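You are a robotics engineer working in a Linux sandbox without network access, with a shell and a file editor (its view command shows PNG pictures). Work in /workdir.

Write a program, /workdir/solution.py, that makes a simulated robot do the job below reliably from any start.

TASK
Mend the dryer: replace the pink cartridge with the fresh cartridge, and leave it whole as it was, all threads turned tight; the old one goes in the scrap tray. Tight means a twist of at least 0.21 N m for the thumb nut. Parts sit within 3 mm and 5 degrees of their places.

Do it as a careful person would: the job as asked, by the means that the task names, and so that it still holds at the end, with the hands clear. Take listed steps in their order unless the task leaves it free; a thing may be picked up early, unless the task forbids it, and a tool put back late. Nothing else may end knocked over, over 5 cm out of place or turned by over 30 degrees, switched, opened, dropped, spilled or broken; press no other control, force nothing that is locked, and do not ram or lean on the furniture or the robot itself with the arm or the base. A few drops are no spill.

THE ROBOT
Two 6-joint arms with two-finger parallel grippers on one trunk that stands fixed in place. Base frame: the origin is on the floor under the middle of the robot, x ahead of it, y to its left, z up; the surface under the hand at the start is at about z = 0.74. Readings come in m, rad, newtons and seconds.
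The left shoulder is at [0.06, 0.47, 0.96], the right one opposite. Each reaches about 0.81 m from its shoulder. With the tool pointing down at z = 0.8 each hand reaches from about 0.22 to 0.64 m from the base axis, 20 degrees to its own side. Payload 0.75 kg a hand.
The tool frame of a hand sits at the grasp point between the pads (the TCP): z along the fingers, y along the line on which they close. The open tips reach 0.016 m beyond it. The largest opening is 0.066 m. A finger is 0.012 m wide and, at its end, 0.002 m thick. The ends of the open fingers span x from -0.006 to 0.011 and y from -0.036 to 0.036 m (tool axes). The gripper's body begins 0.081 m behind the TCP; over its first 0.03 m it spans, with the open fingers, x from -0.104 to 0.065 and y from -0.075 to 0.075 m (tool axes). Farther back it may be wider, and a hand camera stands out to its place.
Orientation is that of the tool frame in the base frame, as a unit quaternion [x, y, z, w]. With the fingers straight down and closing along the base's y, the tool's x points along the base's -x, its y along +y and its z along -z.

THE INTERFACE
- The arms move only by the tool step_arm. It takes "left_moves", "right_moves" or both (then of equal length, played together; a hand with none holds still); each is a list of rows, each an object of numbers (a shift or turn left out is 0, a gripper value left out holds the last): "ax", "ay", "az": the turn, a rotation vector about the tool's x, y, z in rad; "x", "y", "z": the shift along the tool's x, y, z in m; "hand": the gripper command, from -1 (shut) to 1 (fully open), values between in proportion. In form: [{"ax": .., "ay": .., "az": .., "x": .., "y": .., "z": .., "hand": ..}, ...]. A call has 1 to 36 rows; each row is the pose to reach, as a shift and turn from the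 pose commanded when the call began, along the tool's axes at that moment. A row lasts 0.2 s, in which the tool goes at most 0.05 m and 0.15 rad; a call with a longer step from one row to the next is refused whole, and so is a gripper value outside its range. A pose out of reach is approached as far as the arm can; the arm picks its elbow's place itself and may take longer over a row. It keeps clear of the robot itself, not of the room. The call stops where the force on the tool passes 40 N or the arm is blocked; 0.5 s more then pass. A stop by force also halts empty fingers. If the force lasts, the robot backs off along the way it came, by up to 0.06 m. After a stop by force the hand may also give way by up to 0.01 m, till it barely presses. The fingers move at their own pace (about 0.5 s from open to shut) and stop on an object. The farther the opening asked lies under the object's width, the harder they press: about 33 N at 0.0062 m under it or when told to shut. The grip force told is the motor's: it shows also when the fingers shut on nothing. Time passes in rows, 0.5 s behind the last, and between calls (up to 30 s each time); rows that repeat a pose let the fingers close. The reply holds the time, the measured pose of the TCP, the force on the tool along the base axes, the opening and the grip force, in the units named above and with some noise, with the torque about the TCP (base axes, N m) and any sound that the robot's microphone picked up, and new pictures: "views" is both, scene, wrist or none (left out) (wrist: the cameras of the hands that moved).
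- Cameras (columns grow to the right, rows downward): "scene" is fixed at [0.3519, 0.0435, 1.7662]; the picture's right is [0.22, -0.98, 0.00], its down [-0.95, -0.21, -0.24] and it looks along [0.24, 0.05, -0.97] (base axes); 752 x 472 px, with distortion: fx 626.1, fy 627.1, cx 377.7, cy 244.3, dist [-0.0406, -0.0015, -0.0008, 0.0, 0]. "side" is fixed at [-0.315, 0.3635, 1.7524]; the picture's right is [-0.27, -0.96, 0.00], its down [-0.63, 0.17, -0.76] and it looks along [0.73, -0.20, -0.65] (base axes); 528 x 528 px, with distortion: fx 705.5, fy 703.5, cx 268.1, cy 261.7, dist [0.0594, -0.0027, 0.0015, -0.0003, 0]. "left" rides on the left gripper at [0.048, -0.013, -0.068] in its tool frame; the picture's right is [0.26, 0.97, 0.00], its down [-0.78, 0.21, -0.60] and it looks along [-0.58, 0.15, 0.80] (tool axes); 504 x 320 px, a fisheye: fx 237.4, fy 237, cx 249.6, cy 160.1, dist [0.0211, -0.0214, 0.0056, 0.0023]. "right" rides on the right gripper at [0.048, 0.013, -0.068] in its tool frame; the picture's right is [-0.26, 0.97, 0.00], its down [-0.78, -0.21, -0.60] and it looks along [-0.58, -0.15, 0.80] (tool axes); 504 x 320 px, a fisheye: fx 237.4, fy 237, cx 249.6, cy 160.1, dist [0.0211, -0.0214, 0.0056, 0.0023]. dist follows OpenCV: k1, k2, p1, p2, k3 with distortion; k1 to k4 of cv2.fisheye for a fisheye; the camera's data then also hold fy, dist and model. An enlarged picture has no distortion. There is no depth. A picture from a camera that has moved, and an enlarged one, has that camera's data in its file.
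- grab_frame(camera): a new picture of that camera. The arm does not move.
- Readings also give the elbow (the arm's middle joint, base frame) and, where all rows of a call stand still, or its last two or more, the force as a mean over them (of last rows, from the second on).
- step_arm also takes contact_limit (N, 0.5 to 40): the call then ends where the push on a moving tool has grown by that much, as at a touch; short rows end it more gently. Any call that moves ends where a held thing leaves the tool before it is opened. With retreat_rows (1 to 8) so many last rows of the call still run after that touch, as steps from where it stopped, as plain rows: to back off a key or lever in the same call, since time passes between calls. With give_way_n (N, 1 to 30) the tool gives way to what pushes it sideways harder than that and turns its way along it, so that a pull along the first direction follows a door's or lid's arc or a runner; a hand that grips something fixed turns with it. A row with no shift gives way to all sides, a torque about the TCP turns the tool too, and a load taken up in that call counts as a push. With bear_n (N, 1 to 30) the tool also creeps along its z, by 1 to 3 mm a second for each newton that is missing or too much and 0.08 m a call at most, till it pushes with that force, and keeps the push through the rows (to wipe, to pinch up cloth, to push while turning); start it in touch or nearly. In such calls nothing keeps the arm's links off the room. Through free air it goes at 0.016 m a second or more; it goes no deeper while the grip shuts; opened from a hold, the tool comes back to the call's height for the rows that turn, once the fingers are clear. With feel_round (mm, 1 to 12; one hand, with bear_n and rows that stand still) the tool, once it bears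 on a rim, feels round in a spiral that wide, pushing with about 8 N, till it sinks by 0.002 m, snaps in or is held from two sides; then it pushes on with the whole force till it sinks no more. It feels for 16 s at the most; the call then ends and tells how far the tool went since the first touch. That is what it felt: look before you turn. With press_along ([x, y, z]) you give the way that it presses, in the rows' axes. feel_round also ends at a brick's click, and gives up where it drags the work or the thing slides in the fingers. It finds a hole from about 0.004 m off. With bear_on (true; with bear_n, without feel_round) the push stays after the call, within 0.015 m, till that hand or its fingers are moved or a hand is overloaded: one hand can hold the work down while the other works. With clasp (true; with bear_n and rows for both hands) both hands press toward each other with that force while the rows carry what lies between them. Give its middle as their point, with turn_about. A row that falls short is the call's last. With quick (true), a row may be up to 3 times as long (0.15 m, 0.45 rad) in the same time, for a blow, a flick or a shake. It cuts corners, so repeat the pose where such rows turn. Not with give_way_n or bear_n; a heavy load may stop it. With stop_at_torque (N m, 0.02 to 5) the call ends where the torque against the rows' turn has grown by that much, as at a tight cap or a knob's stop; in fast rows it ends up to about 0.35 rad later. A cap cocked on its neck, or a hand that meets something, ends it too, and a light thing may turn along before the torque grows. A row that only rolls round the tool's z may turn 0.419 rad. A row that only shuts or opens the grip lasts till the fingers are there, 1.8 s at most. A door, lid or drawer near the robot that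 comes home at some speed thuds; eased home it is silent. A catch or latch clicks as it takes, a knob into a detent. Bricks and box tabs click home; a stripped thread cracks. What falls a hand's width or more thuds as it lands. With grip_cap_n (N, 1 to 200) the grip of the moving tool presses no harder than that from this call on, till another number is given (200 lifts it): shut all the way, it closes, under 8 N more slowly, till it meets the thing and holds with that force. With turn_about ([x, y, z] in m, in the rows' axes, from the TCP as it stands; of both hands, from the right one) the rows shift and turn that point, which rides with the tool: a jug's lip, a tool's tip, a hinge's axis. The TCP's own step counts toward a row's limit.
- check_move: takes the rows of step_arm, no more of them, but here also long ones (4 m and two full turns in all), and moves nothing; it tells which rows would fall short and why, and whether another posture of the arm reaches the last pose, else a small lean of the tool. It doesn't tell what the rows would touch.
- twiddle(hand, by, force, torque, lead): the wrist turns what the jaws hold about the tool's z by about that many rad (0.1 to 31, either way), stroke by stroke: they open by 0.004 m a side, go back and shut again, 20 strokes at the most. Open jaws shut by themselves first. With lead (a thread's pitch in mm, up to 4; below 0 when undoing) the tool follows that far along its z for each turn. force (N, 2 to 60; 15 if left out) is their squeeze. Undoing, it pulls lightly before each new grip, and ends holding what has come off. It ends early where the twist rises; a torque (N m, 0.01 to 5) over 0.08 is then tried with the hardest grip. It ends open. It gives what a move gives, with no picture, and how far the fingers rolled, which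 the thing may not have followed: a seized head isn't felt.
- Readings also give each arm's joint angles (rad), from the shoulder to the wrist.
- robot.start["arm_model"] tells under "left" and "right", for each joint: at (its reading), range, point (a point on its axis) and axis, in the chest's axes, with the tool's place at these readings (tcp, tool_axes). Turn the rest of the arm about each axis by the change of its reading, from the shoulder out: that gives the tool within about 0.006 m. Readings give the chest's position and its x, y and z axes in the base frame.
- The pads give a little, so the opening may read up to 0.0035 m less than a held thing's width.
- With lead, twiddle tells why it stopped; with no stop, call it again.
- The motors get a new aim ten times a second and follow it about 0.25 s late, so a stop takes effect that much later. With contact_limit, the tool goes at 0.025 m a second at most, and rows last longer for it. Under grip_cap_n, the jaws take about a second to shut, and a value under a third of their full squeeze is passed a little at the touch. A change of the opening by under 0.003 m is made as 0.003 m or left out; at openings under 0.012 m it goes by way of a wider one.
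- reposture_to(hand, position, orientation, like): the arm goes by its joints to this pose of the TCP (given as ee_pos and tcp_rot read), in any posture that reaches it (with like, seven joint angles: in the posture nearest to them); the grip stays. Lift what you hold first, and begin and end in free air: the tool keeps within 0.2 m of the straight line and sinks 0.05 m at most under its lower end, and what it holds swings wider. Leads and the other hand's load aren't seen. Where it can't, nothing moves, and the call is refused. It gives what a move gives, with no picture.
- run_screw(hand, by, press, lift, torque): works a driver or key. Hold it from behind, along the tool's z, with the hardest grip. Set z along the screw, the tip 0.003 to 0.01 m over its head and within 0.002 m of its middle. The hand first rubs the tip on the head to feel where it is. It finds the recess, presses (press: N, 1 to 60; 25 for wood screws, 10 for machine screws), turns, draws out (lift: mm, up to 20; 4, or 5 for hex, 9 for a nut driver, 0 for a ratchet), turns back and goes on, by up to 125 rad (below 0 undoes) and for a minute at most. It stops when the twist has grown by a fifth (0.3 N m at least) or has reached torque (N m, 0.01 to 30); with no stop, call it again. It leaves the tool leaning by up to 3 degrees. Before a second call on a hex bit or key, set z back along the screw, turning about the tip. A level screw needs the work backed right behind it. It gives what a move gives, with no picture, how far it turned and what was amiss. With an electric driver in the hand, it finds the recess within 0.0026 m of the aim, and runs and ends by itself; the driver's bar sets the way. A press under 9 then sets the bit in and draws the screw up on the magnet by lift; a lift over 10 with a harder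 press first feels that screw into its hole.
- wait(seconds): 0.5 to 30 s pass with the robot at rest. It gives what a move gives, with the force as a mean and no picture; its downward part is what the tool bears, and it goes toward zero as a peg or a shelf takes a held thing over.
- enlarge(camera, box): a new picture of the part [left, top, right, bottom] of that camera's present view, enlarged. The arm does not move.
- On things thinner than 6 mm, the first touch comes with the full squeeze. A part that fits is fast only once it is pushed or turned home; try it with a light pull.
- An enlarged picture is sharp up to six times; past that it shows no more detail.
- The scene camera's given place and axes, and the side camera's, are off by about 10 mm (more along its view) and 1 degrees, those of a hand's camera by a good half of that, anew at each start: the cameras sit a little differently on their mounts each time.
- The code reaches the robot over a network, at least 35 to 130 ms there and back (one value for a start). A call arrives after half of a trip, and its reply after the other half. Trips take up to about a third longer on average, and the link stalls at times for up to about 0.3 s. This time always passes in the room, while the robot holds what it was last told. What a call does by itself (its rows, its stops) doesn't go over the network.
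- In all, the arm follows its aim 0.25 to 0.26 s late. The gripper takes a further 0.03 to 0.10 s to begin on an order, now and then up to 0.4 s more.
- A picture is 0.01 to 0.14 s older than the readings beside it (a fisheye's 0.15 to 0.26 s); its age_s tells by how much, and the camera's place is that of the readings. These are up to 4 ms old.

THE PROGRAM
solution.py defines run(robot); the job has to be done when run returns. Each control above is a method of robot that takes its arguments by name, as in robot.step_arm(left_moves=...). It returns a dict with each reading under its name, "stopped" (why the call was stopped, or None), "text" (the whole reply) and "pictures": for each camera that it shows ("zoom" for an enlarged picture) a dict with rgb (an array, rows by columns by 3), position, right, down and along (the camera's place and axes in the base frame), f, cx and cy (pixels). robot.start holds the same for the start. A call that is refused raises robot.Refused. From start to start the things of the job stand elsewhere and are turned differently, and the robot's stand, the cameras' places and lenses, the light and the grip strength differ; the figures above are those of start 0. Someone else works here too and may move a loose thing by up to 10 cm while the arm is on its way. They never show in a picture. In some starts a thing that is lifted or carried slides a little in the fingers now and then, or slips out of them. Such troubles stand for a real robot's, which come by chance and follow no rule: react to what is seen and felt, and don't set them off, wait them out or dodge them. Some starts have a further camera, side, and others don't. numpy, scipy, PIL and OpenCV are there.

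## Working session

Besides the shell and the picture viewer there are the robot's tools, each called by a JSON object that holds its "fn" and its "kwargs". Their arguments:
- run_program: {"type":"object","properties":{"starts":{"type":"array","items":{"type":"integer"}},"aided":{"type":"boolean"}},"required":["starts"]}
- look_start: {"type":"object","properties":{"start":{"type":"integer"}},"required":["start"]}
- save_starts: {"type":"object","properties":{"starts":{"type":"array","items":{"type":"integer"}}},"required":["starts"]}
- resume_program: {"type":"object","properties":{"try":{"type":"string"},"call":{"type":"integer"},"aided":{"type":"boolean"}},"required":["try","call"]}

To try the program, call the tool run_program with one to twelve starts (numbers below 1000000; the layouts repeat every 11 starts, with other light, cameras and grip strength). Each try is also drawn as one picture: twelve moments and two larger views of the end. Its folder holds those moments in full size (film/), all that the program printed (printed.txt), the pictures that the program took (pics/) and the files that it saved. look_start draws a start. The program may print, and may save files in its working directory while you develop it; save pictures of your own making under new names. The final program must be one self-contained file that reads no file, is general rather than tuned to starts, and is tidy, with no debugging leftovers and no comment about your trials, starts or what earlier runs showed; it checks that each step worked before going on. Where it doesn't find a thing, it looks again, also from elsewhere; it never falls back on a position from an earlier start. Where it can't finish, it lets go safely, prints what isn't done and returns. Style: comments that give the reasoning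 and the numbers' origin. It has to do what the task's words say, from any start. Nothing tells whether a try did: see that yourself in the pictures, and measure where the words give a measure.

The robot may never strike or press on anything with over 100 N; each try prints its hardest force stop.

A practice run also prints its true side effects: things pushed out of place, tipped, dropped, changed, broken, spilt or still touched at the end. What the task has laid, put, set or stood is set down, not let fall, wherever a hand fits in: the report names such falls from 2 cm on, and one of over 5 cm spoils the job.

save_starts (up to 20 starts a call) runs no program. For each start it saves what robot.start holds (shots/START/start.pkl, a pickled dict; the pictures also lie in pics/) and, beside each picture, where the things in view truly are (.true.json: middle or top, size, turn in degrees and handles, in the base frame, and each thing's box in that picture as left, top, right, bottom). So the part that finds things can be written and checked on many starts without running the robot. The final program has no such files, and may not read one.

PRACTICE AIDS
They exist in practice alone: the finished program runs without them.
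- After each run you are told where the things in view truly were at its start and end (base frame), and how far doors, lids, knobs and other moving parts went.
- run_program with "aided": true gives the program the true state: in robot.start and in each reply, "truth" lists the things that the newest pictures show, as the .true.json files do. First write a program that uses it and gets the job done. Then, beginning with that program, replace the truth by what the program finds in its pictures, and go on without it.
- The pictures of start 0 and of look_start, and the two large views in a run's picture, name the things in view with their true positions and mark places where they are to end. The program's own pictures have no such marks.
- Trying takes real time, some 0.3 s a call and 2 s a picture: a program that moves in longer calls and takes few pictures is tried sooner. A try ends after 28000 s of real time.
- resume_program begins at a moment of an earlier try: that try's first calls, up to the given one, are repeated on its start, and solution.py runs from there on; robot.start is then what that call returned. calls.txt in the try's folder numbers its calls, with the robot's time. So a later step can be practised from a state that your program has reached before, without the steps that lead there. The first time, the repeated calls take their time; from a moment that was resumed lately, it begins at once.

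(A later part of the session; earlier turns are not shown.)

```bash
cd /workdir && cat src/f_plan.py
```

```text
# ---------------------------------------------------------------- choosing grips, places and paths

def tool_axes(heading, lean=0.0):
    """Fingers down and leaning toward the heading, the camera on the other side."""
    return turn(UP * heading) @ turn([0, np.pi - lean, 0])


def backed(tool, distance):
    return moved(tool, -distance * tool[:3, 2])


def nominal_hold(part, lean):
    """A part's pose in the tool frame when it is pinched in the middle of the finger tips.
    The upright nut is held on the tool's axis instead, so that the wrist alone can turn it.
    A fallen part is taken up to 4 mm nearer the hand, to keep the tips off the table."""
    pinch = (0 if part.upper is NUT and lean == 0 else 0.003, 0, 0.013)
    height = part.grip + 0.004 * np.cos(lean) * part.fallen
    return frame(None, pinch) @ inv(frame(tool_axes(0, lean), UP * height))


def gripper_points(hand, gap):
    """Points all over fingers, camera, body (as the robot's description gives it) and wrist, in the tool frame."""
    points = [finger.points[:4] * (1 - share) + finger.points[4:] * share
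              for finger in fingers(gap, whole=True) for share in (0, 0.1, 0.25, 0.45, 0.7, 1)]
    points += [corners.mean(0, keepdims=True) for corners in points]
    points.append(hand.eye[:3, 3] + np.array(list(itertools.product((-0.013, 0.013), repeat=3))))
    body = np.array(list(itertools.product(np.linspace(-0.104, 0.065, 10), np.linspace(-0.075, 0.075, 9),
                                           (-0.081, -0.105, -0.13))))
    outer = (body == body.min(0))[:, :2].any(1) | (body == body.max(0)).any(1)
    wrist = lathe([(45, z) for z in range(-240, -140, 22)], sides=12).points
    return np.vstack(points + [body[outer], wrist])


Place = namedtuple("Place", "kind pose")  # kind: "rod", "tray", "table", or "fallen" for all else
Posture = namedtuple("Posture", "cost tool")
Grip = namedtuple("Grip", "cost hand lean hold source")
Leg = namedtuple("Leg", "cost grip place")


class Bench:
    """What stands where, and how the hands can get at it."""

    OVER_ROD = ROD_TOP + 0.012  # a part's foot passes this high, so that a small slide does not snag it

    def __init__(self, left, right):
        self.left, self.right = self.hands = left, right
        # Nut and lid tip upright by themselves from 68 and 80 degrees on, where their middles pass their rims.
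        self.nut = Part("nut", NUT, NUT_UNDERSIDE, 0.1355, [(0.006, 0.0315), (0.0085, 0.0315)], (0, 90, 180), (45, 95))
        self.lid = Part("lid", LID, LID_UNDERSIDE, 0.108, [(0.02, 0.028), (0.01, 0.058)], (0, 90, 136, 180), (72, 136))
        self.jacket = Part("jacket", JACKET, JACKET_UNDERSIDE, 0.024, [(0.068, 0.056)])
        self.pink = Part("pink cartridge", CARTRIDGE, CARTRIDGE_UNDERSIDE, 0.031, [(0.054, 0.04)])
        self.fresh = Part("fresh cartridge", CARTRIDGE, CARTRIDGE_UNDERSIDE, 0.031, [(0.054, 0.04)])
        self.parts = [self.nut, self.lid, self.jacket, self.pink, self.fresh]
        self.survey = self.dryer = self.tray = None
        self.fixtures = TRUNK                                       # leaflet and walls follow
        self.foreign = self.clutter = np.zeros(Survey.CELLS, bool)  # unknown things, and those on the table

    def seat(self, part):
        return Place("rod", moved(self.dryer, UP * part.seat))

    def on_dryer(self, pose):
        """How far off the rod's axis a part's foot is, and how high."""
        foot = pose[:3, 3] - self.dryer[:3, 3]
        return norm(foot[:2]), foot[2]

    def place_of(self, part):
        if part.on_rod:
            return Place("rod", part.pose)
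        if (abs(apply(inv(self.tray), part.middle())[:2]) < (0.06, 0.055)).all():
            return Place("tray", part.pose)
        stands = part.pose[2, 2] > 0.99 and part.pose[2, 3] < TABLE_Z + 0.008
        return Place("table" if stands else "fallen", part.pose)

    def loose(self, but=None):
        """The parts that stand about, but for one and for what the hands hold."""
        return [part for part in self.parts if part.pose is not None and not part.lost
                and part not in (but, self.left.part, self.right.part)]

    def things(self, but=None, dryer=True):
        """The (pose, solid shape) of all that is known to stand about."""
        found = [(part.pose, part.hull) for part in self.loose(but) if dryer or not part.on_rod]
        found += [(self.dryer, DRYER_HULL)] * dryer + [(self.tray, TRAY_HULL), (np.eye(4), self.fixtures)]
        return [thing for thing in found if thing[0] is not None]

    @staticmethod
    def clearance(points, things):
        """The least distance from the things of a set of points, or of each of several sets."""
        return np.min([piece.distance(apply(inv(pose), points)).min(-1) for pose, shape in things for piece in shape], 0)

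    def headroom(self, points):
        """Likewise, the least height over the table.  Clutter counts as 85 mm high; goggles have 74."""
        floor = TABLE_Z + 0.085 * Survey.at(self.clutter, points)
        return (points[..., 2] - floor).min(-1)

    # ---- postures

    def joints_for(self, hand, tool):
        """The joints for a tool pose, with the elbow up and the wrist not flipped."""
        out = tool[:3, 3] - 0.2 * tool[:3, 2] - hand.chain.shoulder  # the wrist is 0.2 m behind the TCP
        waist = -np.arctan2(out[1], out[0])
        pitch = np.clip(angle_between(tool[:3, 2], out * (1, 1, 0)) - 0.4, 0.5, 1.6)
        joints = np.array([waist, 0.6, 1.3, 0.0, pitch, 0.0])
        unrolled = hand.chain.pose(joints)
        rest = swing(tool[:3, 2], unrolled[:3, 2]) @ tool[:3, :3]
        joints[5] = np.clip(-turn_vector(unrolled[:3, :3].T @ rest)[2], -3, 3)
        return hand.joints_for(tool, joints)

    def strain(self, hand, tool):
        """How awkward a tool pose is: a nearly straight elbow or wrist, a twisted forearm, a long roll."""
        if norm(tool[:3, 3] - 0.2 * tool[:3, 2] - hand.chain.shoulder) > 0.61:  # upper arm and forearm
            return np.inf
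        joints = self.joints_for(hand, tool)
        miss = untwist(inv(tool) @ hand.pose_at(joints))
        _, _, elbow, forearm, wrist, roll = joints
        if norm(miss[:3]) > 0.002 or norm(miss[3:]) > 0.02 or wrist < 0.25 or abs(forearm) > 1.7 or abs(roll) > 2.9:
            return np.inf
        return 3 * max(0, 0.75 - elbow) + 3 * max(0, 0.5 - wrist) + 0.2 * abs(forearm) + 0.15 * abs(roll)

    def opening(self, part):
        """Wide, so that the camera sees the part; less so round a fallen one, which may lie against something."""
        return min(0.066, part.width + (0.026 if part.pose[2, 2] > 0.99 else 0.014))

    def standoff(self, part):
        """How far back along the tool the finger tips are 20 mm clear of a part."""
        return 0.023 + (part.height - part.grip if part.pose[2, 2] > 0.9 else part.radius + 0.01)

    def lift(self, part, place):
        """How far a part rises to be clear of its place.  In a new posture the height is up to 20 mm unsure."""
        if place.kind == "rod":
            return self.dryer[2, 3] + self.OVER_ROD - place.pose[2, 3]
        return 0.055 if place.kind == "tray" else 0.028

    def posture(self, hand, part, hold, place):
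        """The best way round for a hand to hold a part at a place, or None."""
        axis, foot = place.pose[:3, 2], place.pose[:3, 3]
        across = np.cross(UP, foot - hand.chain.shoulder if abs(axis[2]) > 0.9 else axis)
        across = np.cross(axis, np.cross(across, axis))
        across /= norm(across)
        start = frame(np.column_stack([np.cross(across, axis), across, axis]), foot)
        pads = hold[1, :2]
        things = self.things(part, dryer=place.kind != "rod")
        points = gripper_points(hand, self.opening(part))
        floor = min(TABLE_Z, apply(place.pose, part.skin)[:, 2].min())
        best = Posture(np.inf, None)
        for spin in np.radians(sorted(range(-165, 181, 15), key=abs)):
            tool = start @ frame(turn(UP * (spin + np.arctan2(pads[0], pads[1])))) @ inv(hold)
            slant = angle_between(tool[:3, 2], -UP)
            cost = 0.75 * slant + 4 * max(0, slant - 0.8) + 2 * abs(tool[2, 1])  # best from above, pads upright
            cost += 6 * sum(abs(untwist(inv(tool) @ knock) / np.repeat((0.08, 0.3), 3)).max() < 1 for knock in hand.knocks)
            if slant > 1.1 or cost >= best.cost or cost + self.strain(hand, tool) >= best.cost:
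                continue
            poses = [tool, moved(tool, UP * self.lift(part, place)), backed(tool, self.standoff(part))]
            swept = np.vstack([apply(pose, points) for pose in poses])
            gap = self.clearance(swept, things)
            if gap < 0 or apply(tool, points)[:, 2].min() < floor + 0.001:
                continue
            cost += max(self.strain(hand, pose) for pose in poses)
            cost += 50 * max(0, 0.03 - gap) + 1000 * max(0, 0.009 - gap) + 12 * (self.headroom(swept) < -0.005)
            if cost < best.cost:
                best = Posture(cost, tool)
            if best.cost < 0.15 * abs(spin):  # no farther roll can do better
                break
        return None if best.tool is None else best

    # ---- who takes a part where

    def grips(self, part, source, for_rod):
        """The ways to take a part from a place, the straighter ones first.  On the rod the tool stays
        nearly upright, or its camera would not see the dryer.  A part that lies over is taken aslant,
        so that a swing of the hand from one side to the other rights it."""
        sources = [source]
        if source.kind == "rod" or for_rod:
            leans = [0] if part is self.nut else [0, 5, 10]
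        elif source.pose[2, 2] > 0.99:
            leans = [0, 15, 25, 35, 45, 55]
        else:
            leans = [sign * lean for lean in (0, 20, 35, 42, 48, 55, 70, 90, 105, 122, 130, 150, 180)
                     for sign in (1, -1)][1:-1]
            if part.either_end:
                sources.append(Place(source.kind, source.pose @ twist([0, 0, part.height, np.pi, 0, 0])))
        for lean, hand, source in itertools.product(np.radians(leans), self.hands, sources):
            hold = nominal_hold(part, lean)
            if take := self.posture(hand, part, hold, source):
                yield Grip(take.cost + 0.3 * (hand is self.right), hand, lean, hold, source)

    def leg(self, part, grips, targets):
        """The best way to carry a part to one of the targets in one go, or None."""
        best = None
        for grip in grips:
            if best and best.cost <= 1.5 * abs(grip.lean):
                break
            for rank, target in enumerate(targets):
                price = grip.cost + 0.5 * (rank > 0)
                give = (not best or price < best.cost) and self.posture(grip.hand, part, grip.hold, target)
                if give and (not best or price + give.cost < best.cost):
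                    best = Leg(price + give.cost, grip, target)
        return best

    def direct(self, part, source, targets):
        return self.leg(part, self.grips(part, source, targets[0].kind == "rod"), targets)

    def tray_places(self):
        """The middle, and a spot toward each shoulder that leaves a cartridge 15 mm to the walls."""
        spots = [np.zeros(3)]
        for hand in (self.left, self.right):
            toward = apply(inv(self.tray), hand.chain.shoulder) * (1, 1, 0)
            spots.append(toward / abs(toward).max() * 0.02)
        return [Place("tray", standing(apply(self.tray, spot) + UP * TRAY_FLOOR)) for spot in spots]

    def free_spots(self, part):
        """Spots of bare table with their price, the handiest first and each 30 mm from those before."""
        spots = np.array([(x, y, TABLE_Z) for x in np.arange(0.26, 0.8, 0.02) for y in np.arange(-0.5, 0.8, 0.02)])

        def apart(position):
            return norm((spots - position)[:, :2], axis=1)

        room = Survey.at(self.survey.room, spots)
        nearest = np.min([apart(other.middle()) for other in self.loose(part)]
                         + [apart(self.dryer[:3, 3]), apart(self.tray[:3, 3]) - 0.05], 0)
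        target = self.targets(part)[0]
        cost = apart(part.middle()) + apart(target.pose[:3, 3])
        cost += 8 * (0.13 - nearest).clip(0) + 4 * (0.08 - room).clip(0) + 6 * (0.35 - spots[:, 0]).clip(0)
        if target.kind == "rod" and part is not self.fresh:  # keep out of the cartridges' way
            cost += sum(2 * (0.25 - apart(busy[:3, 3])).clip(0) for busy in (self.tray, self.fresh.pose))
        if target.kind == "rod" or part.on_rod:  # upright, a hand gets 0.59 m from its shoulder
            cost[np.minimum(*(apart(hand.chain.shoulder) for hand in self.hands)) > 0.58] = np.inf
        cost[(nearest < 0.085) | (room < part.radius + 0.025)] = np.inf
        while np.isfinite(cost).any():
            spot, price = spots[cost.argmin()], cost.min()
            cost[apart(spot) < 0.03] = np.inf
            yield spot, price

    def stopover(self, part, grips):
        """A leg to a spot of bare table from which the part can go on to where it belongs, or None."""
        found = []
        for spot, price in itertools.islice(self.free_spots(part), 60):
            place = Place("table", standing(spot))
            there = self.leg(part, grips, [place])
            if there and (onward := self.direct(part, place, self.targets(part))):
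                found.append(there._replace(cost=there.cost + onward.cost + 4 * price))
            if len(found) == 3:
                break
        return min(found, key=lambda leg: leg.cost, default=None)

    def tumble(self, part, grips):
        """A leg that turns a fallen part as far as one swing of the hand can, or None.  The part then
        tips upright by itself, or lies so that the next swing will right it; at worst it only gets more room."""
        spots = [spot for spot, _ in itertools.islice(self.free_spots(part), 12)]
        now = angle_between(part.pose[:3, 2], UP)
        tilts = [np.pi / 2] if part.either_end else [stage for stage in part.stages if stage < now - 0.2] + [now]
        for tilt, spot, heading in itertools.product(tilts, spots, np.arange(8) * np.pi / 4):
            place = Place("fallen", part.resting(spot, tilt, heading))
            there = self.leg(part, grips, [place])
            onward = Place("table", part.resting(spot, max([0] + [s for s in part.stages if s < tilt - 0.2]), heading))
            if there and (tilt < 1.5 or self.direct(part, place, [onward])):
                return there
        return None

    def targets(self, part):
        return self.tray_places() if part is self.pink else [self.seat(part)]

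    def aside(self, part, grips):
        """A leg that ends on the table."""
        leg = self.stopover(part, grips) or part.fallen and self.tumble(part, grips)
        if not leg:
            raise Trouble(f"no hand can take the {part.name} where it has to go")
        return leg

    def plan(self, part, goal):
        """The next leg of a part's way to the "table", the "tray" or the "rod"."""
        source = self.place_of(part)
        return (goal != "table" and self.direct(part, source, self.targets(part))
                or self.aside(part, list(self.grips(part, source, False))))

    # ---- paths

    def travel(self, hand, goal):
        """Takes the hand to a pose by the lowest path that keeps 30 mm from everything, or less where
        its ends have less.  It also keeps the elbow bent, since a straight one reads friction as a blow."""
        hand.error = hand.nearest_fix(self.joints_for(hand, goal))[0]
        end, start = self.joints_for(hand, goal), hand.pose
        points = gripper_points(hand, hand.gap)
        if hand.part:
            points = np.vstack([points, apply(hand.hold, hand.part.skin[::3])])
        things = self.things()

        def spare(path):
            poses = np.array([hand.pose_at(joints) for joints in path])
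            swept = np.array([apply(pose, points) for pose in poses])
            room = np.minimum(self.clearance(swept, things), self.headroom(swept) + 0.008)
            wanted = np.min([room[k] - 0.002 + 0.2 * norm(poses[:, :3, 3] - poses[k, :3, 3], axis=1) for k in (0, -1)], 0)
            if room.min() < min(0.004, wanted.min()):
                return -np.inf
            bend = path[:, 2].min() - min(0.62, path[0, 2], path[-1, 2]) + 0.03
            return min((room - wanted.clip(max=0.03)).min(), 0.1 * bend)

        def by_joints(a, b):
            count = int(max(abs(b - a).sum() / 0.1, abs(b - a)[:3].sum() * 0.7 / 0.025)) + 1
            return list(np.linspace(a, b, count + 1)[1:])

        sideways = np.cross(UP, goal[:3, 3] - start[:3, 3])
        sideways /= max(norm(sideways), 1e-6)
        best = (-np.inf, None)
        for rise, detour in itertools.product((0, 0.025, 0.05, 0.09, 0.13, 0.18), (0, 0.07, -0.07, 0.14, -0.14)):
            height = max(start[2, 3], goal[2, 3]) + rise
            up = [hand.joints] + hand.straight(hand.joints, moved(start, UP * (height - start[2, 3])), 0.02)
            down = ([end] + hand.straight(end, moved(goal, UP * (height - goal[2, 3])), 0.02))[::-1]
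            middle = (up[-1] + down[0]) / 2
            if detour:
                middle = hand.joints_for(moved(hand.pose_at(middle), detour * sideways), middle)
            corners = up + [middle] + down
            path = [joints for a, b in zip(corners, corners[1:]) for joints in by_joints(a, b)]
            best = max(best, (spare(np.array([hand.joints] + path)), path), key=lambda option: option[0])
            if best[0] >= 0:
                break
        if best[1] is None:
            raise Trouble(f"there is no clear path for the {hand.side} hand")
        hand.follow(hand.thinned(best[1]))

    def hover(self, hand, heading=0.5):
        """Takes the hand above the leaflet's top.  As it stands, this parks it close to its shoulder and
        swung to the left: that takes the left hand off the work and the right one away from the wall."""
        position = hand.chain.shoulder + (0.3 * np.cos(heading), 0.3 * np.sin(heading), 0.11)
        if norm(hand.pose[:3, 3] - position) > 0.04:
            self.travel(hand, frame(tool_axes(heading), position))
```

```bash
cd /workdir && sed -n 1,300p src/g_job.py
```

```text
# ---------------------------------------------------------------- finding things

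class Finder(Bench):
    """Keeps the bench's picture of the world true."""

    def __init__(self, robot):
        super().__init__(Hand(robot, "left"), Hand(robot, "right"))
        self.robot = robot
        self.scene = View(robot.start["pictures"]["scene"]).pose
        self.covered = None  # the cells that the parts hid in the first survey

    def overview(self):
        height, width = self.robot.start["pictures"]["scene"]["rgb"].shape[:2]
        return View(self.robot.enlarge(camera="scene", box=[0, 0, width, height])["pictures"]["zoom"], self.scene)

    def vantages(self):
        """The table from one place after another, each with the hand that looks: the scene camera
        first, with the arms out of its way, then the hands from high up."""
        for hand in self.hands:
            self.hover(hand)
        yield None, Survey(self.overview())
        for hand, heading in ([(self.left, heading) for heading in (-0.3, -0.9, 0.3, 0.9)]
                              + [(self.right, heading) for heading in (0.9, 0.3)]):
            self.hover(self.left if hand is self.right else self.right)
            self.hover(hand, heading)
            view = hand.look(0.6, 0.3)
            view.pose = hand.camera
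            yield hand, Survey(view)

    def close_up(self, camera, pose, point):
        """The 0.18 m around a point, enlarged.  A hand's fisheye maps angles, the scene camera tangents."""
        lens = self.robot.start["pictures"][camera]
        ray = apply(inv(pose), point)
        scale = 1 / ray[2] if camera == "scene" else np.arctan2(norm(ray[:2]), ray[2]) / norm(ray[:2])
        half, size = lens["f"] * 0.09 / norm(ray), np.array(lens["rgb"].shape[1::-1])
        middle = np.clip((lens["cx"], lens["cy"]) + lens["f"] * scale * ray[:2], half, size - half)
        box = [int(v) for v in (*(middle - half), *(middle + half))]
        return View(self.robot.enlarge(camera=camera, box=box)["pictures"]["zoom"], pose)

    def whole_dryer(self):
        return (BASE[:3] + [lathe([(28, 24), (28, 114)])]
                + [piece.raised(part.seat) for part in (self.lid, self.nut) for piece in part.upper])

    def find_tray(self, top):
        tray = top.find(TRAY, top.islands(top.yellow, 0.06, 0.02, 1), np.arange(8) * np.pi / 8)
        self.tray = self.tray if tray is None else tray

    def look_round(self):
        """Finds dryer, fresh cartridge, tray and leaflet."""
        for _, top in self.vantages():
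            self.survey = self.survey or top
            if self.dryer is None:
                navy = (top.blue > 0.12) & (top.light < -0.45) & (top.red < 0.08)
                self.dryer = top.find(self.whole_dryer(), top.islands(navy, 0.05, 0.024), np.arange(8) * np.pi / 8)
            if self.dryer is not None and self.fresh.pose is None:
                blue = (top.blue > 0.3) & (top.red < -0.1) & (norm(top.grid - self.dryer[:2, 3], axis=2) > 0.065)
                self.fresh.pose = top.find(CARTRIDGE, top.islands(blue, 0.02, 0.04))
            if self.tray is None:
                self.find_tray(top)
            if self.fresh.pose is not None and self.tray is not None:
                break
        else:
            raise Trouble("the dryer, the fresh cartridge or the tray is not to be seen")
        self.fixtures = TRUNK + self.survey.leaflet(self.dryer[:3, 3])
        for part in (self.nut, self.lid, self.jacket, self.pink):
            part.pose, part.on_rod, part.doubt = self.seat(part).pose, True, ON_THE_ROD

    def meet_dryer(self):
        """Finds the dryer with the hand camera.  It is bolted down, so it is the landmark from now on."""
        hand = self.left
        hand.find_eye()
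        out = self.dryer[:3, 3] - hand.chain.shoulder
        doubt = spread(0.02, 0.02, 0.0005, 0.001, 0.001, 0.04)
        for swivel, height in ((0, 0.22), (0.8, 0.24), (-0.8, 0.24)):
            axes = tool_axes(np.arctan2(out[1], out[0]) + swivel)
            self.travel(hand, frame(axes, self.dryer[:3, 3] + height * UP + 0.04 * axes[:, 0]))
            view = hand.look(0.55, 0.1)
            # From far off the square base looks the same after a quarter turn.
            found = max((hand.sight(view, self.whole_dryer(), self.dryer @ standing(np.zeros(3), yaw), doubt,
                                    tries=24, reach=60) for yaw in (0, np.pi / 2)), key=lambda s: s.score)
            if found.score > CLEAR:
                break
        else:
            raise Trouble("the hand camera does not find the dryer")
        # Once the dryer is the landmark, all that is left unsure is what the picture leaves open.
        hand.believe(found._replace(doubt=spread(0.001, 0.001, 0.001, 0.005, 0.005, 0.005)))
        offset = (found.pose - self.dryer)[:3, 3] * (1, 1, 0)
        self.scene = self.survey.view.pose = moved(self.scene, offset)
        self.survey, self.tray = Survey(self.survey.view), moved(self.tray, offset)
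        yaw = np.arctan2(found.pose[1, 0], found.pose[0, 0])
        # Half a turn changes only the side of the nozzles, and there the table is not bare.
        self.dryer = min((standing(found.pose[:3, 3], yaw + half) for half in (0, np.pi)),
                         key=lambda pose: Survey.at(self.survey.room, apply(pose, NOZZLE_TIPS)).sum())
        for part in self.parts:
            part.pose = self.seat(part).pose if part.on_rod else moved(part.pose, offset)

    def map_room(self):
        """Notes what else stands about.  A second picture shows what the parked left arm hid in the first."""
        self.fixtures = TRUNK + self.survey.leaflet(self.dryer[:3, 3]) + self.survey.walls(self.dryer)
        known, second = self.things() + [(self.tray, TRAY)], Survey(self.overview())
        self.foreign = self.survey.foreign([thing for thing in known if thing[1] is not self.fixtures])
        self.clutter = self.survey.foreign(known) & second.foreign(known) & (self.survey.table_top() | second.table_top())
        self.covered = self.survey.hidden([(part.pose, part.hull) for part in self.parts], 0.01)

    def sight_dryer(self, hand, view):
        mounted = [(part.pose, part.hull) for part in self.parts if part.on_rod and part is not hand.part]
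        found = hand.sight(view, BASE, self.dryer, np.zeros((6, 6)), mounted)
        if found.score > CLEAR:
            hand.believe(found)
        return found.score > CLEAR

    def sight_part(self, hand, part):
        """Looks for a part where it should be, and takes the news."""
        view = hand.look()
        if part.on_rod:
            self.sight_dryer(hand, view)
            part.pose = moved(self.dryer, UP * self.on_dryer(part.pose)[1])
        others = [(other.pose, other.hull) for other in self.parts
                  if other is not part and not (other.on_rod and part.on_rod)]
        # The small black nut shows its tilt poorly, and on the dryer the base's rims pass for a part's foot.
        vague = part.on_rod or part is self.nut and part.doubt is not LEANING and abs(part.pose[2, 2]) > 0.9
        found = hand.sight(view, part.shape(), part.pose, part.own_doubt(part.pose, part.doubt), others,
                           anchor=UP * 0.8 * part.height if vague else None)
        if found.score < SEEN + 0.05 * bool(part.unproven) or norm(found.error[:3]) > 0.025:
            raise Trouble(f"the {part.name} is not where it was")
        if part is self.nut and not collar_agrees(view, inv(hand.corrected(hand.read, found.error) @ hand.eye) @ found.pose):
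            raise Trouble("the nut lies the other way round")
        hand.believe(found)
        if found.score > SURE + 0.1:
            part.unproven.clear()
        part.pose, part.doubt = found.pose, ON_THE_ROD if part.on_rod else SEEN_CLOSE

    def sight_hold(self, hand, view):
        """Measures how the part sits in the fingers: the pads centre it, but it can slide and swing between them."""
        about_pads, best = carry_over(inv(hand.hold) @ frame(None, (0, 0, 0.013))), None
        for play in (1, 3):
            doubt = spread(0.002 * play, 0.0007, 0.003 * play, 0.015, 0.06 * play, 0.01)
            doubt = about_pads @ doubt @ about_pads.T + spread(0, 0, 0, 0, 0, 0.4)
            fit = match(view, hand.part.shape(), inv(hand.eye) @ hand.hold, doubt, hand.in_the_way()[:1],
                        tries=16 * play)
            if not best or fit.score > best.score + 0.02:
                best = fit
            if best.score > SURE:
                break
        if best.score > SEEN:
            hand.hold = hand.eye @ best.pose
        return best.score > SEEN

    # ---- a part that has slipped or has been moved

    def suspects(self, part, hand, top):
        """The spots that show something new which no known thing accounts for, the likeliest first, and how
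        likely each cell is to show the part.  New is what differs from the first survey or, where that has
        no bare table to compare with, what has edges."""
        known = self.things(part) + [(hand.pose, fingers(hand.gap, whole=True))] if hand else self.things(part)[:-1]
        changed = np.zeros(top.CELLS, bool) if hand else top.changes(self.survey) & ~self.covered
        unknown = top.seen if hand else self.covered
        cells = ((changed | unknown) & ~top.hidden(known, 0.01 if hand else 0.005)) * np.where(self.foreign, 0.35 * (not hand), 1)
        size = max(part.radius, part.height / 2)
        merit = cv2.GaussianBlur((cells * (changed | (top.steep > 0.03))).astype(np.float32), (0, 0), 0.6 * size / top.CELL)
        away = norm(top.grid - part.middle()[:2], axis=2)
        merit *= (merit > 0.1) * (merit >= cv2.dilate(merit, top.disc(0.01))) / (1 + (away / 0.3)**2)
        return top.peaks(merit, size, min(part.radius, part.height / 2), 6), cells

    def search(self, part):
        """Finds a part anew, and tells whether that is beyond doubt.  If it was lost over the rod or
        shows nowhere else, it has likely slid back down the rod, where it shows poorly from afar."""
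        seat, best = self.seat(part).pose @ frame(None, UP * 0.005 * (part is self.nut)), (0.0, None)
        for hand, top in self.vantages():
            if not hand:
                self.find_tray(top)
            score, pose = self.scan(part, hand, top)
            if score > best[0]:
                best = score, self.borne(part, pose, top.view.pose)
            if (self.next_on_rod(part) and not part.misses(seat)
                    and best[0] < (SURE if self.on_dryer(part.pose)[0] < 0.015 else SEEN)):
                best = CLEAR, (seat, ON_THE_ROD)
            if best[0] >= CLEAR:
                break
        if best[0] < SEEN / 2:
            raise Trouble(f"the {part.name} is nowhere to be seen")
        part.pose, part.doubt = best[1]
        part.lost, part.on_rod = False, part.pose is seat
        part.unproven.append(part.pose)
        return best[0] > SURE

    def scan(self, part, hand, top):
        """The best (score, pose) on the suspect spots: first for each way in which the part can rest
        on a table, then, on the likeliest two, for any tilt, since it may lean on something."""
        spots, cells = self.suspects(part, hand, top)
        views, best = {}, (0.0, None)
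        any_tilt = np.radians(np.arange(22.5, 90 if part.either_end else 180, 22.5))
        for index, leaning in [(i, False) for i in range(len(spots))] + [(i, True) for i in range(len(spots[:2]))]:
            if best[0] > (CLEAR + 0.05 if leaning else SURE):
                break
            if index not in views:
                views[index] = self.close_up(hand.side if hand else "scene", top.view.pose, spots[index] + UP * part.radius)
            for tilt in any_tilt if leaning else part.rests:
                count = 1 if np.sin(tilt) < 0.1 else 12 if part.either_end and not leaning else 24
                for heading in np.arange(count) * np.pi / 12:
                    score, pose = self.try_pose(views[index], part, part.resting(spots[index], tilt, heading), leaning)
                    if score > best[0]:  # it has to cover cells that may show it, too
                        score *= min(1, cells[top.hidden([(pose, part.hull)], 0)].mean() / 0.5)
                        best = max(best, (score, pose), key=lambda option: option[0])
        return best

    def next_on_rod(self, part):
        below = {self.nut: [self.lid], self.lid: [self.jacket], self.jacket: [self.pink, self.fresh]}.get(part)
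        return any(other.on_rod for other in below) if below else not any(other.on_rod for other in self.parts)

    def try_pose(self, view, part, pose, leaning):
        """How well a part fits the picture near a pose, and where.  A leaning pose has to fit a little better."""
        to_camera, tip = inv(view.pose), 0.15 if leaning else 0.03
        doubt = part.own_doubt(pose, spread(0.02, 0.02, 0.015, tip, tip, 0.15))
        blockers = [(to_camera @ where, shape) for where, shape in self.things(part)[:-1]]
        reach = int(view.f * 0.02 / norm((to_camera @ pose)[:3, 3]))
        fit = match(view, part.shape(pose), to_camera @ pose, doubt, blockers, tries=0, reach=reach)
        pose = view.pose @ fit.pose
        score = fit.score - 0.1 * part.misses(pose) - 0.05 * leaning
        if part.upper is CARTRIDGE:  # the two differ only in colour: blue has 1.5 times its red and more
            blueness = view.blueness(apply(fit.pose, np.linspace(0.01, 0.07, 20)[:, None] * UP))
            score *= (np.percentile(blueness, 80) > 1.4) == (part is self.fresh)
        if part is self.nut and not collar_agrees(view, fit.pose):
            score *= 0.5
        return score, pose

    def borne(self, part, pose, camera):
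        """From afar the distance is unsure, so the part is slid along the line of sight until it rests
        on the table or on what stands there.  Gives its pose and doubt."""
        middle, things = part.middle(pose), self.things(part)
        ray = camera[:3, 3] - middle
        tilt = angle_between(pose[:3, 2], UP)
        rest = min(part.rests, key=lambda rest: abs(rest - tilt))
        leaning = abs(rest - tilt) > 0.12
        pose = part.resting(middle, tilt if leaning else rest, np.arctan2(pose[1, 2], pose[0, 2]))
        pose = moved(pose, middle - part.middle(pose))
        for height in np.arange(0, 0.04, 0.004):
            pose = moved(pose, ray / ray[2] * (TABLE_Z + height - apply(pose, part.skin)[:, 2].min()))
            gap = self.clearance(apply(pose, part.skin), things)
            if gap > -0.005:
                break
        return pose, LEANING if leaning or gap < 0.004 else SEEN_FROM_AFAR


# ---------------------------------------------------------------- the job

class Job(Finder):
    PITCH = 0.00125  # the rod is an M8
    TIGHT = 0.33     # N m beyond friction: 0.21 is asked, and the gears may swallow a quarter
    ROLL = 2.7       # a stroke goes from -ROLL to ROLL of the wrist's 3.05

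    # ---- picking up

    def approach(self, part, grip):
        """Brings the open hand before a part and looks at it.  Gives the tool's pose for the grip,
        or None if the part lies so differently that a new plan is called for."""
        hand, part.pose = grip.hand, grip.source.pose
        self.hover(self.right if hand is self.left else self.left)
        if not hand.eye_known:
            hand.find_eye()
        grasp = self.posture(hand, part, grip.hold, grip.source).tool
        hand.open(self.opening(part))
        self.travel(hand, backed(grasp, self.standoff(part) + 2 * np.sqrt(part.doubt[0, 0])))
        self.sight_part(hand, part)
        shift = norm(part.middle() - part.middle(grip.source.pose))
        if shift < 0.015 and angle_between(part.pose[:3, 2], grip.source.pose[:3, 2]) < 0.15:
            return carried(grasp, grip.source.pose, part.pose)
        return None

    def pick(self, part, grip):
        """Takes a part and lifts it clear; False if that needs a new plan."""
        hand, grasp = grip.hand, self.approach(part, grip)
        if grasp is None:
            return False
        near = backed(grasp, self.standoff(part) - 0.012)
        hand.line(near)
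        hand.settle(near, within=0.0015)
        hand.line(grasp)
        for _ in range(3):
            if hand.borne > 7 and not part.on_rod:  # the finger tips are on the table
                grasp = moved(grasp, UP * (hand.pose[2, 3] - grasp[2, 3] + 0.002))
                hand.relax()
                hand.line(grasp)
        before = part.pose
        self.sight_part(hand, part)
        hand.settle(carried(grasp, before, part.pose), within=0.0006 if part is self.nut else 0.001)
        if part is self.nut and part.on_rod:
            self.unscrew(hand)
        else:
            self.pinch(hand, part)
        part.on_rod = False
        self.raise_part(hand, grip.source)
        return True

    def pinch(self, hand, part):
        hold = inv(hand.pose) @ part.pose
        hand.shut()
        if not -0.005 < hand.gap - part.width < 0.002:  # the pads give by up to 3.5 mm
            raise Trouble(f"the fingers did not close on the {part.name}")
        hold[1, 3] -= apply(hold, UP * part.grip)[1]
```

```bash
cd /workdir && sed -n 300,610p src/g_job.py
```

```text
        hold[1, 3] -= apply(hold, UP * part.grip)[1]
        hand.part, hand.hold = part, hold
        part.unproven.clear()

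    def raise_part(self, hand, place):
        foot = place.pose[:3, 3] + UP * self.lift(hand.part, place)
        for _ in range(3):
            rest = foot - (hand.pose @ hand.hold)[:3, 3]
            if rest[2] < 0.004:
                break
            hand.line(moved(hand.pose, rest if place.kind == "rod" else UP * rest[2]), 0.008)
            self.sight_hold(hand, hand.look())

    # ---- putting down

    def lower(self, hand, goal, stride):
        """Takes the part straight down to the tool's goal, unless something bears it first.  Friction
        hides a light touch in the force reading, but the hand stays behind its aim, with about
        1 N per mm.  In free air, too, it sticks for a step or two, but not for four."""
        foot, heights, stuck, free = hand.hold[:3, 3], [hand.pose[2, 3]], False, max(0, hand.borne)
        while (miss := hand.miss(goal, foot))[2] < -0.001:
            step = 0.002 if stuck else np.clip(-miss[2], 0.002, stride)
            if step > 0.004:
                hand.line(moved(goal, -UP * (miss[2] + step)))
            else:
                hand.creep(np.r_[0.7 * miss[:2], -step], foot, stuck)  # a full correction would overshoot
            heights.append(hand.pose[2, 3])
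            stuck = heights[-2] - heights[-1] < step / 2
            if len(heights) > 4 and heights[-5] - heights[-1] < 0.0022 or stuck and hand.borne > free + 14:
                return False
        return True

    def let_go(self, hand):
        part = hand.part
        opening = self.opening(part)
        hand.relax()
        part.pose = hand.pose @ hand.hold
        hand.open(opening)
        hand.line(backed(hand.pose, self.standoff(part)))

    def tray_has_moved(self):
        """Whether the scene camera sees more than 4 square cm of yellow off the tray's place."""
        top = Survey(self.overview())
        around = apply(inv(self.tray), np.dstack([top.grid, np.zeros(top.CELLS)]))[..., :2]
        off = (abs(around) > 0.095).any(2) & (norm(around, axis=2) < 0.2) & ~self.survey.yellow
        return (top.yellow & off).sum() * top.CELL**2 > 0.0004

    def set_down(self, hand, place):
        part = hand.part
        for place in [place] + self.tray_places() * (place.kind == "tray"):
            if posture := self.posture(hand, part, hand.hold, place):
                break
        else:
            raise Trouble(f"the {part.name} sits too crooked in the fingers for its place")
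        self.travel(hand, moved(posture.tool, UP * self.lift(part, place)))
        if place.kind == "tray" and self.tray_has_moved():
            raise Trouble("the tray has been moved")
        before = posture.tool @ hand.hold
        self.sight_hold(hand, hand.look())
        tool = carried(posture.tool, posture.tool @ hand.hold, before)
        hand.line(moved(tool, UP * self.lift(part, place)))
        if self.lower(hand, moved(tool, UP * 0.014), 0.006) and self.lower(hand, moved(tool, -UP * 0.025), 0.003):
            raise Trouble(f"nothing bears the {part.name}")
        if hand.pose[2, 3] > tool[2, 3] + 0.024:
            self.survey.room[norm(self.survey.grid - place.pose[:2, 3], axis=2) < 0.08] = 0
            raise Trouble(f"something is in the way of the {part.name}")
        self.let_go(hand)
        if place.kind == "fallen":
            part.lost = True
        else:
            part.pose, part.doubt = standing(np.r_[part.pose[:2, 3], place.pose[2, 3]]), SEEN_CLOSE
            self.sight_part(hand, part)

    # ---- onto the rod

    def over_rod(self, hand, tool, height):
        """The tool pose, turned as little as may be, that holds the part upright on the rod's axis."""
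        return carried(tool, tool @ hand.hold, moved(self.dryer, UP * height))

    def sight_both(self, hand):
        """The pose of the held part, from a look at it and at the dryer."""
        view = hand.look()
        if not (self.sight_hold(hand, view) and self.sight_dryer(hand, view)):
            raise Trouble(f"the {hand.part.name} and the dryer are not to be seen together")
        return hand.pose @ hand.hold

    def line_up(self, hand, tool, shift):
        """Brings the part's foot just over the rod, looking until the camera has nothing more to correct."""
        for _ in range(4):
            tool = self.over_rod(hand, tool, ROD_TOP + 0.006)
            hand.settle(moved(tool, shift), hand.hold[:3, 3], 0.001)
            believed = hand.pose @ hand.hold
            if norm((self.sight_both(hand) - believed)[:2, 3]) < 0.0005:
                break
        return tool

    def thread_on(self, hand):
        """Gets the part's hole over the rod's tip.  Each miss is followed by an aim 1 mm to another side."""
        part = hand.part
        posture = self.posture(hand, part, hand.hold, self.seat(part))
        if not posture:
            raise Trouble(f"the {part.name} sits too crooked in the fingers for the rod")
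        # From beside the rod the camera sees the rod's tip, which the part hides later.
        tool = self.over_rod(hand, posture.tool, self.OVER_ROD)
        self.travel(hand, moved(tool, tool[:3, :2] @ (-0.005, -0.045 * np.sign(hand.eye[1, 3]))))
        self.sight_both(hand)
        for attempt in range(7):
            hand.line(self.over_rod(hand, tool, self.OVER_ROD))
            if part is self.nut:
                hand.check_hold(self.wind_to(hand, self.ROLL))
                tool = hand.pose
            shift = 0.001 * (attempt > 0) * np.array([np.cos(attempt * 2.1), np.sin(attempt * 2.1), 0])
            tool = self.line_up(hand, tool, shift)
            if self.lower(hand, moved(self.over_rod(hand, tool, ROD_TOP - 0.011), shift), 0.002):
                if part is self.nut:
                    raise Trouble("the nut passes the rod by")
                return tool
            if self.on_tip(self.sight_both(hand)):
                return tool
        raise Trouble(f"the {part.name} does not go onto the rod")

    def on_tip(self, pose):
        """Whether the rod's tip is in a part's hole.  The nut sinks 3 mm before the thread takes it;
        a part that has missed stays within 1 mm of the top."""
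        aside, height = self.on_dryer(pose)
        return aside < 0.002 and height < ROD_TOP - 0.0015

    def mount(self, hand):
        part = hand.part
        tool = self.thread_on(hand)
        if part is not self.nut:
            self.slide_home(hand, tool)
        elif norm(hand.hold[:2, 3]) < 0.0012:  # off the wrist's axis, it is turned only after a new grip
            hand.check_hold(self.wind_to(hand, -self.ROLL, 0.25))
        self.let_go(hand)
        part.on_rod, part.doubt = True, ON_THE_ROD
        part.pose = moved(self.dryer, UP * self.on_dryer(part.pose)[1])

    def slide_home(self, hand, tool):
        """Lowers the part onto its seat; where it hangs on a rim, it is tried 1.2 mm to another side."""
        part = hand.part
        for attempt in range(5):
            shift = 0.0012 * (attempt > 0) * np.array([np.cos(attempt * 1.6), np.sin(attempt * 1.6), 0])
            home = moved(self.over_rod(hand, tool, part.seat), shift)
            if attempt:
                hand.line(moved(home, UP * (hand.pose[2, 3] - home[2, 3] + 0.004)))
            if self.lower(hand, moved(home, UP * 0.014), 0.008):
                self.lower(hand, moved(home, -UP * 0.008), 0.002)
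            self.sight_hold(hand, hand.look())
            if self.on_dryer(hand.pose @ hand.hold)[1] < part.seat + 0.0025:
                return
        if self.on_dryer(hand.pose @ hand.hold)[1] > part.seat + 0.012:
            raise Trouble(f"the {part.name} sticks on the rod")

    def secure(self, part):
        """Checks a part on the rod against the task's 3 mm, and tightens the nut.  At that height
        a part lies flat on its seat: 5 degrees of tilt would lift its middle by more than 2 mm."""
        grip = next(self.grips(part, self.place_of(part), True), None)
        if not grip or self.approach(part, grip) is None:
            return False
        if part is self.nut:
            return self.on_tip(part.pose) and self.tighten(grip.hand)
        aside, height = self.on_dryer(part.pose)
        return aside < 0.003 and abs(height - part.seat) < 0.0025

    # ---- the thread

    def wind_to(self, hand, roll, stride=0.4, **options):
        return hand.roll(hand.joints[5] - roll, stride, **options)

    def centre_on_nut(self, hand, height):
        """Sets the open hand upright on the rod's axis, with the nut's foot at this height."""
        tool = frame(swing(hand.pose[:3, 2], -UP) @ hand.pose[:3, :3])
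        hand.settle(moved(tool, self.dryer[:3, 3] + UP * (height + nominal_hold(self.nut, 0)[2, 3])))
        self.nut.pose = moved(self.dryer, UP * height)

    def comes_away(self, hand):
        """Pulls with 7 mm of the arm's spring.  On the thread the nut gives 0.4 mm at most."""
        start = hand.pose
        hand.line(moved(start, UP * 0.007))
        if hand.pose[2, 3] - start[2, 3] > 0.002:
            return True
        hand.relax()
        return False

    def unscrew(self, hand):
        height = self.on_dryer(self.nut.pose)[1]
        for _ in range(14):  # it takes six turns, or seven strokes
            hand.open(self.nut.width + 0.012)
            hand.check_hold(self.wind_to(hand, -self.ROLL))
            self.centre_on_nut(hand, height)
            self.pinch(hand, self.nut)
            hand.check_hold(self.wind_to(hand, self.ROLL))
            if self.comes_away(hand):
                return
            height = min(height + self.PITCH * self.ROLL / np.pi, ROD_TOP - 0.002)
        raise Trouble("the nut does not come off")

    def regrip_nut(self, hand):
        """Winds the open hand back for a new stroke.  Tells the wrist's friction, read as it ran free."""
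        hand.open(self.nut.width + 0.012)
        hand.check_hold(self.wind_to(hand, self.ROLL))
        friction = abs(hand.torque[2])
        self.sight_part(hand, self.nut)
        self.centre_on_nut(hand, self.on_dryer(self.nut.pose)[1])
        self.pinch(hand, self.nut)
        return friction

    def tighten(self, hand):
        """Runs the nut down until the twist rises, then on in small steps; tells whether it is tight
        on its seat.  The seat gives 0.3 N m a radian.  Near 0.4 N m the fingers ride over the nut's
        corners; then they take a new grip."""
        frictions, best = [], 0.0
        for stroke in range(12):
            frictions.append(self.regrip_nut(hand))
            above = self.on_dryer(self.nut.pose)[1] - self.nut.seat
            if above > 0.005:  # not yet a turn on the thread
                if stroke > 3:
                    break
                self.lower(hand, moved(hand.pose, -UP * 0.01), 0.002)
            stopped = self.wind_to(hand, -self.ROLL, 0.25, stop_at_torque=0.2)
            hand.relax()
            if stopped and above < 0.0025:
                break
        for _ in range(5 if stopped and above < 0.0025 else 0):
            frictions.append(self.regrip_nut(hand))
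            twists, gap = [0.0], hand.gap
            while best < self.TIGHT and len(twists) < 40 and hand.gap > gap - 0.0012 and twists[-1] > max(twists) - 0.1:
                hand.check_hold(hand.roll(0.07))
                twists.append(hand.torque[2] - np.median(frictions))
                best = max(best, np.mean(twists[-2:]))  # a single reading is 0.02 N m unsure
            if best >= self.TIGHT:
                break
        hand.open(self.opening(self.nut))
        hand.line(backed(hand.pose, self.standoff(self.nut)))
        self.twist = best
        return best > 0.27

    # ---- the whole

    def carry(self, leg):
        if leg.place.kind == "rod":
            self.mount(leg.grip.hand)
        else:
            self.set_down(leg.grip.hand, leg.place)

    def get_clear(self, hand, part):
        """After a mishap: stands down what the hand still carries, or opens it and takes it up."""
        for _ in range(3):
            try:
                if hand.part and not part.on_rod:
                    held = hand.pose @ hand.hold
                    self.raise_part(hand, Place("rod" if self.on_dryer(held)[0] < 0.03 else "table", held))
                    self.carry(self.aside(part, [Grip(0, hand, 0, hand.hold, None)]))
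                elif hand.pose[2, 3] < hand.chain.shoulder[2] + 0.07:
                    hand.open(max(hand.gap, self.opening(part)))
                    hand.line(moved(hand.pose, UP * 0.04))
                return
            except Trouble as trouble:
                print(f"While getting clear: {trouble}")
        if hand.part:
            self.lower(hand, moved(hand.pose, UP * (TABLE_Z - hand.pose[2, 3])), 0.004)
            self.let_go(hand)

    def bring(self, part, goal):
        """Gets a part onto the "table", into the "tray" or onto the "rod", whatever happens on the way."""
        for _ in range(14):
            sure = not part.lost or self.search(part) or goal == "tray"  # what is in doubt is put in place anew
            fixes = [len(hand.fixes) for hand in self.hands]
            try:
                if sure and self.place_of(part).kind == goal and (goal != "rod" or self.secure(part)):
                    return
                leg = self.plan(part, goal)
                if self.pick(part, leg.grip):
                    self.carry(leg)
            except Trouble as trouble:
                print(f"Trying again: {trouble}")
                for hand, count in zip(self.hands, fixes):
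                    self.get_clear(hand, part)
                    del hand.fixes[count:]  # they may stem from a false sighting
                part.lost, part.on_rod = True, False
        raise Trouble(f"the {part.name} would not go to the {goal}")

    def work(self):
        self.look_round()
        self.meet_dryer()
        self.map_room()
        for part in (self.nut, self.lid, self.jacket):
            self.bring(part, "table")
        self.bring(self.pink, "tray")
        for part in (self.fresh, self.jacket, self.lid, self.nut):
            self.bring(part, "rod")
        self.pink.lost = True  # a last look, since someone else works here too
        self.bring(self.pink, "tray")
        for hand in self.hands:
            self.hover(hand)


def run(robot):
    job = Job(robot)
    try:
        job.work()
    except Trouble as trouble:
        print("Not done:", trouble)
```

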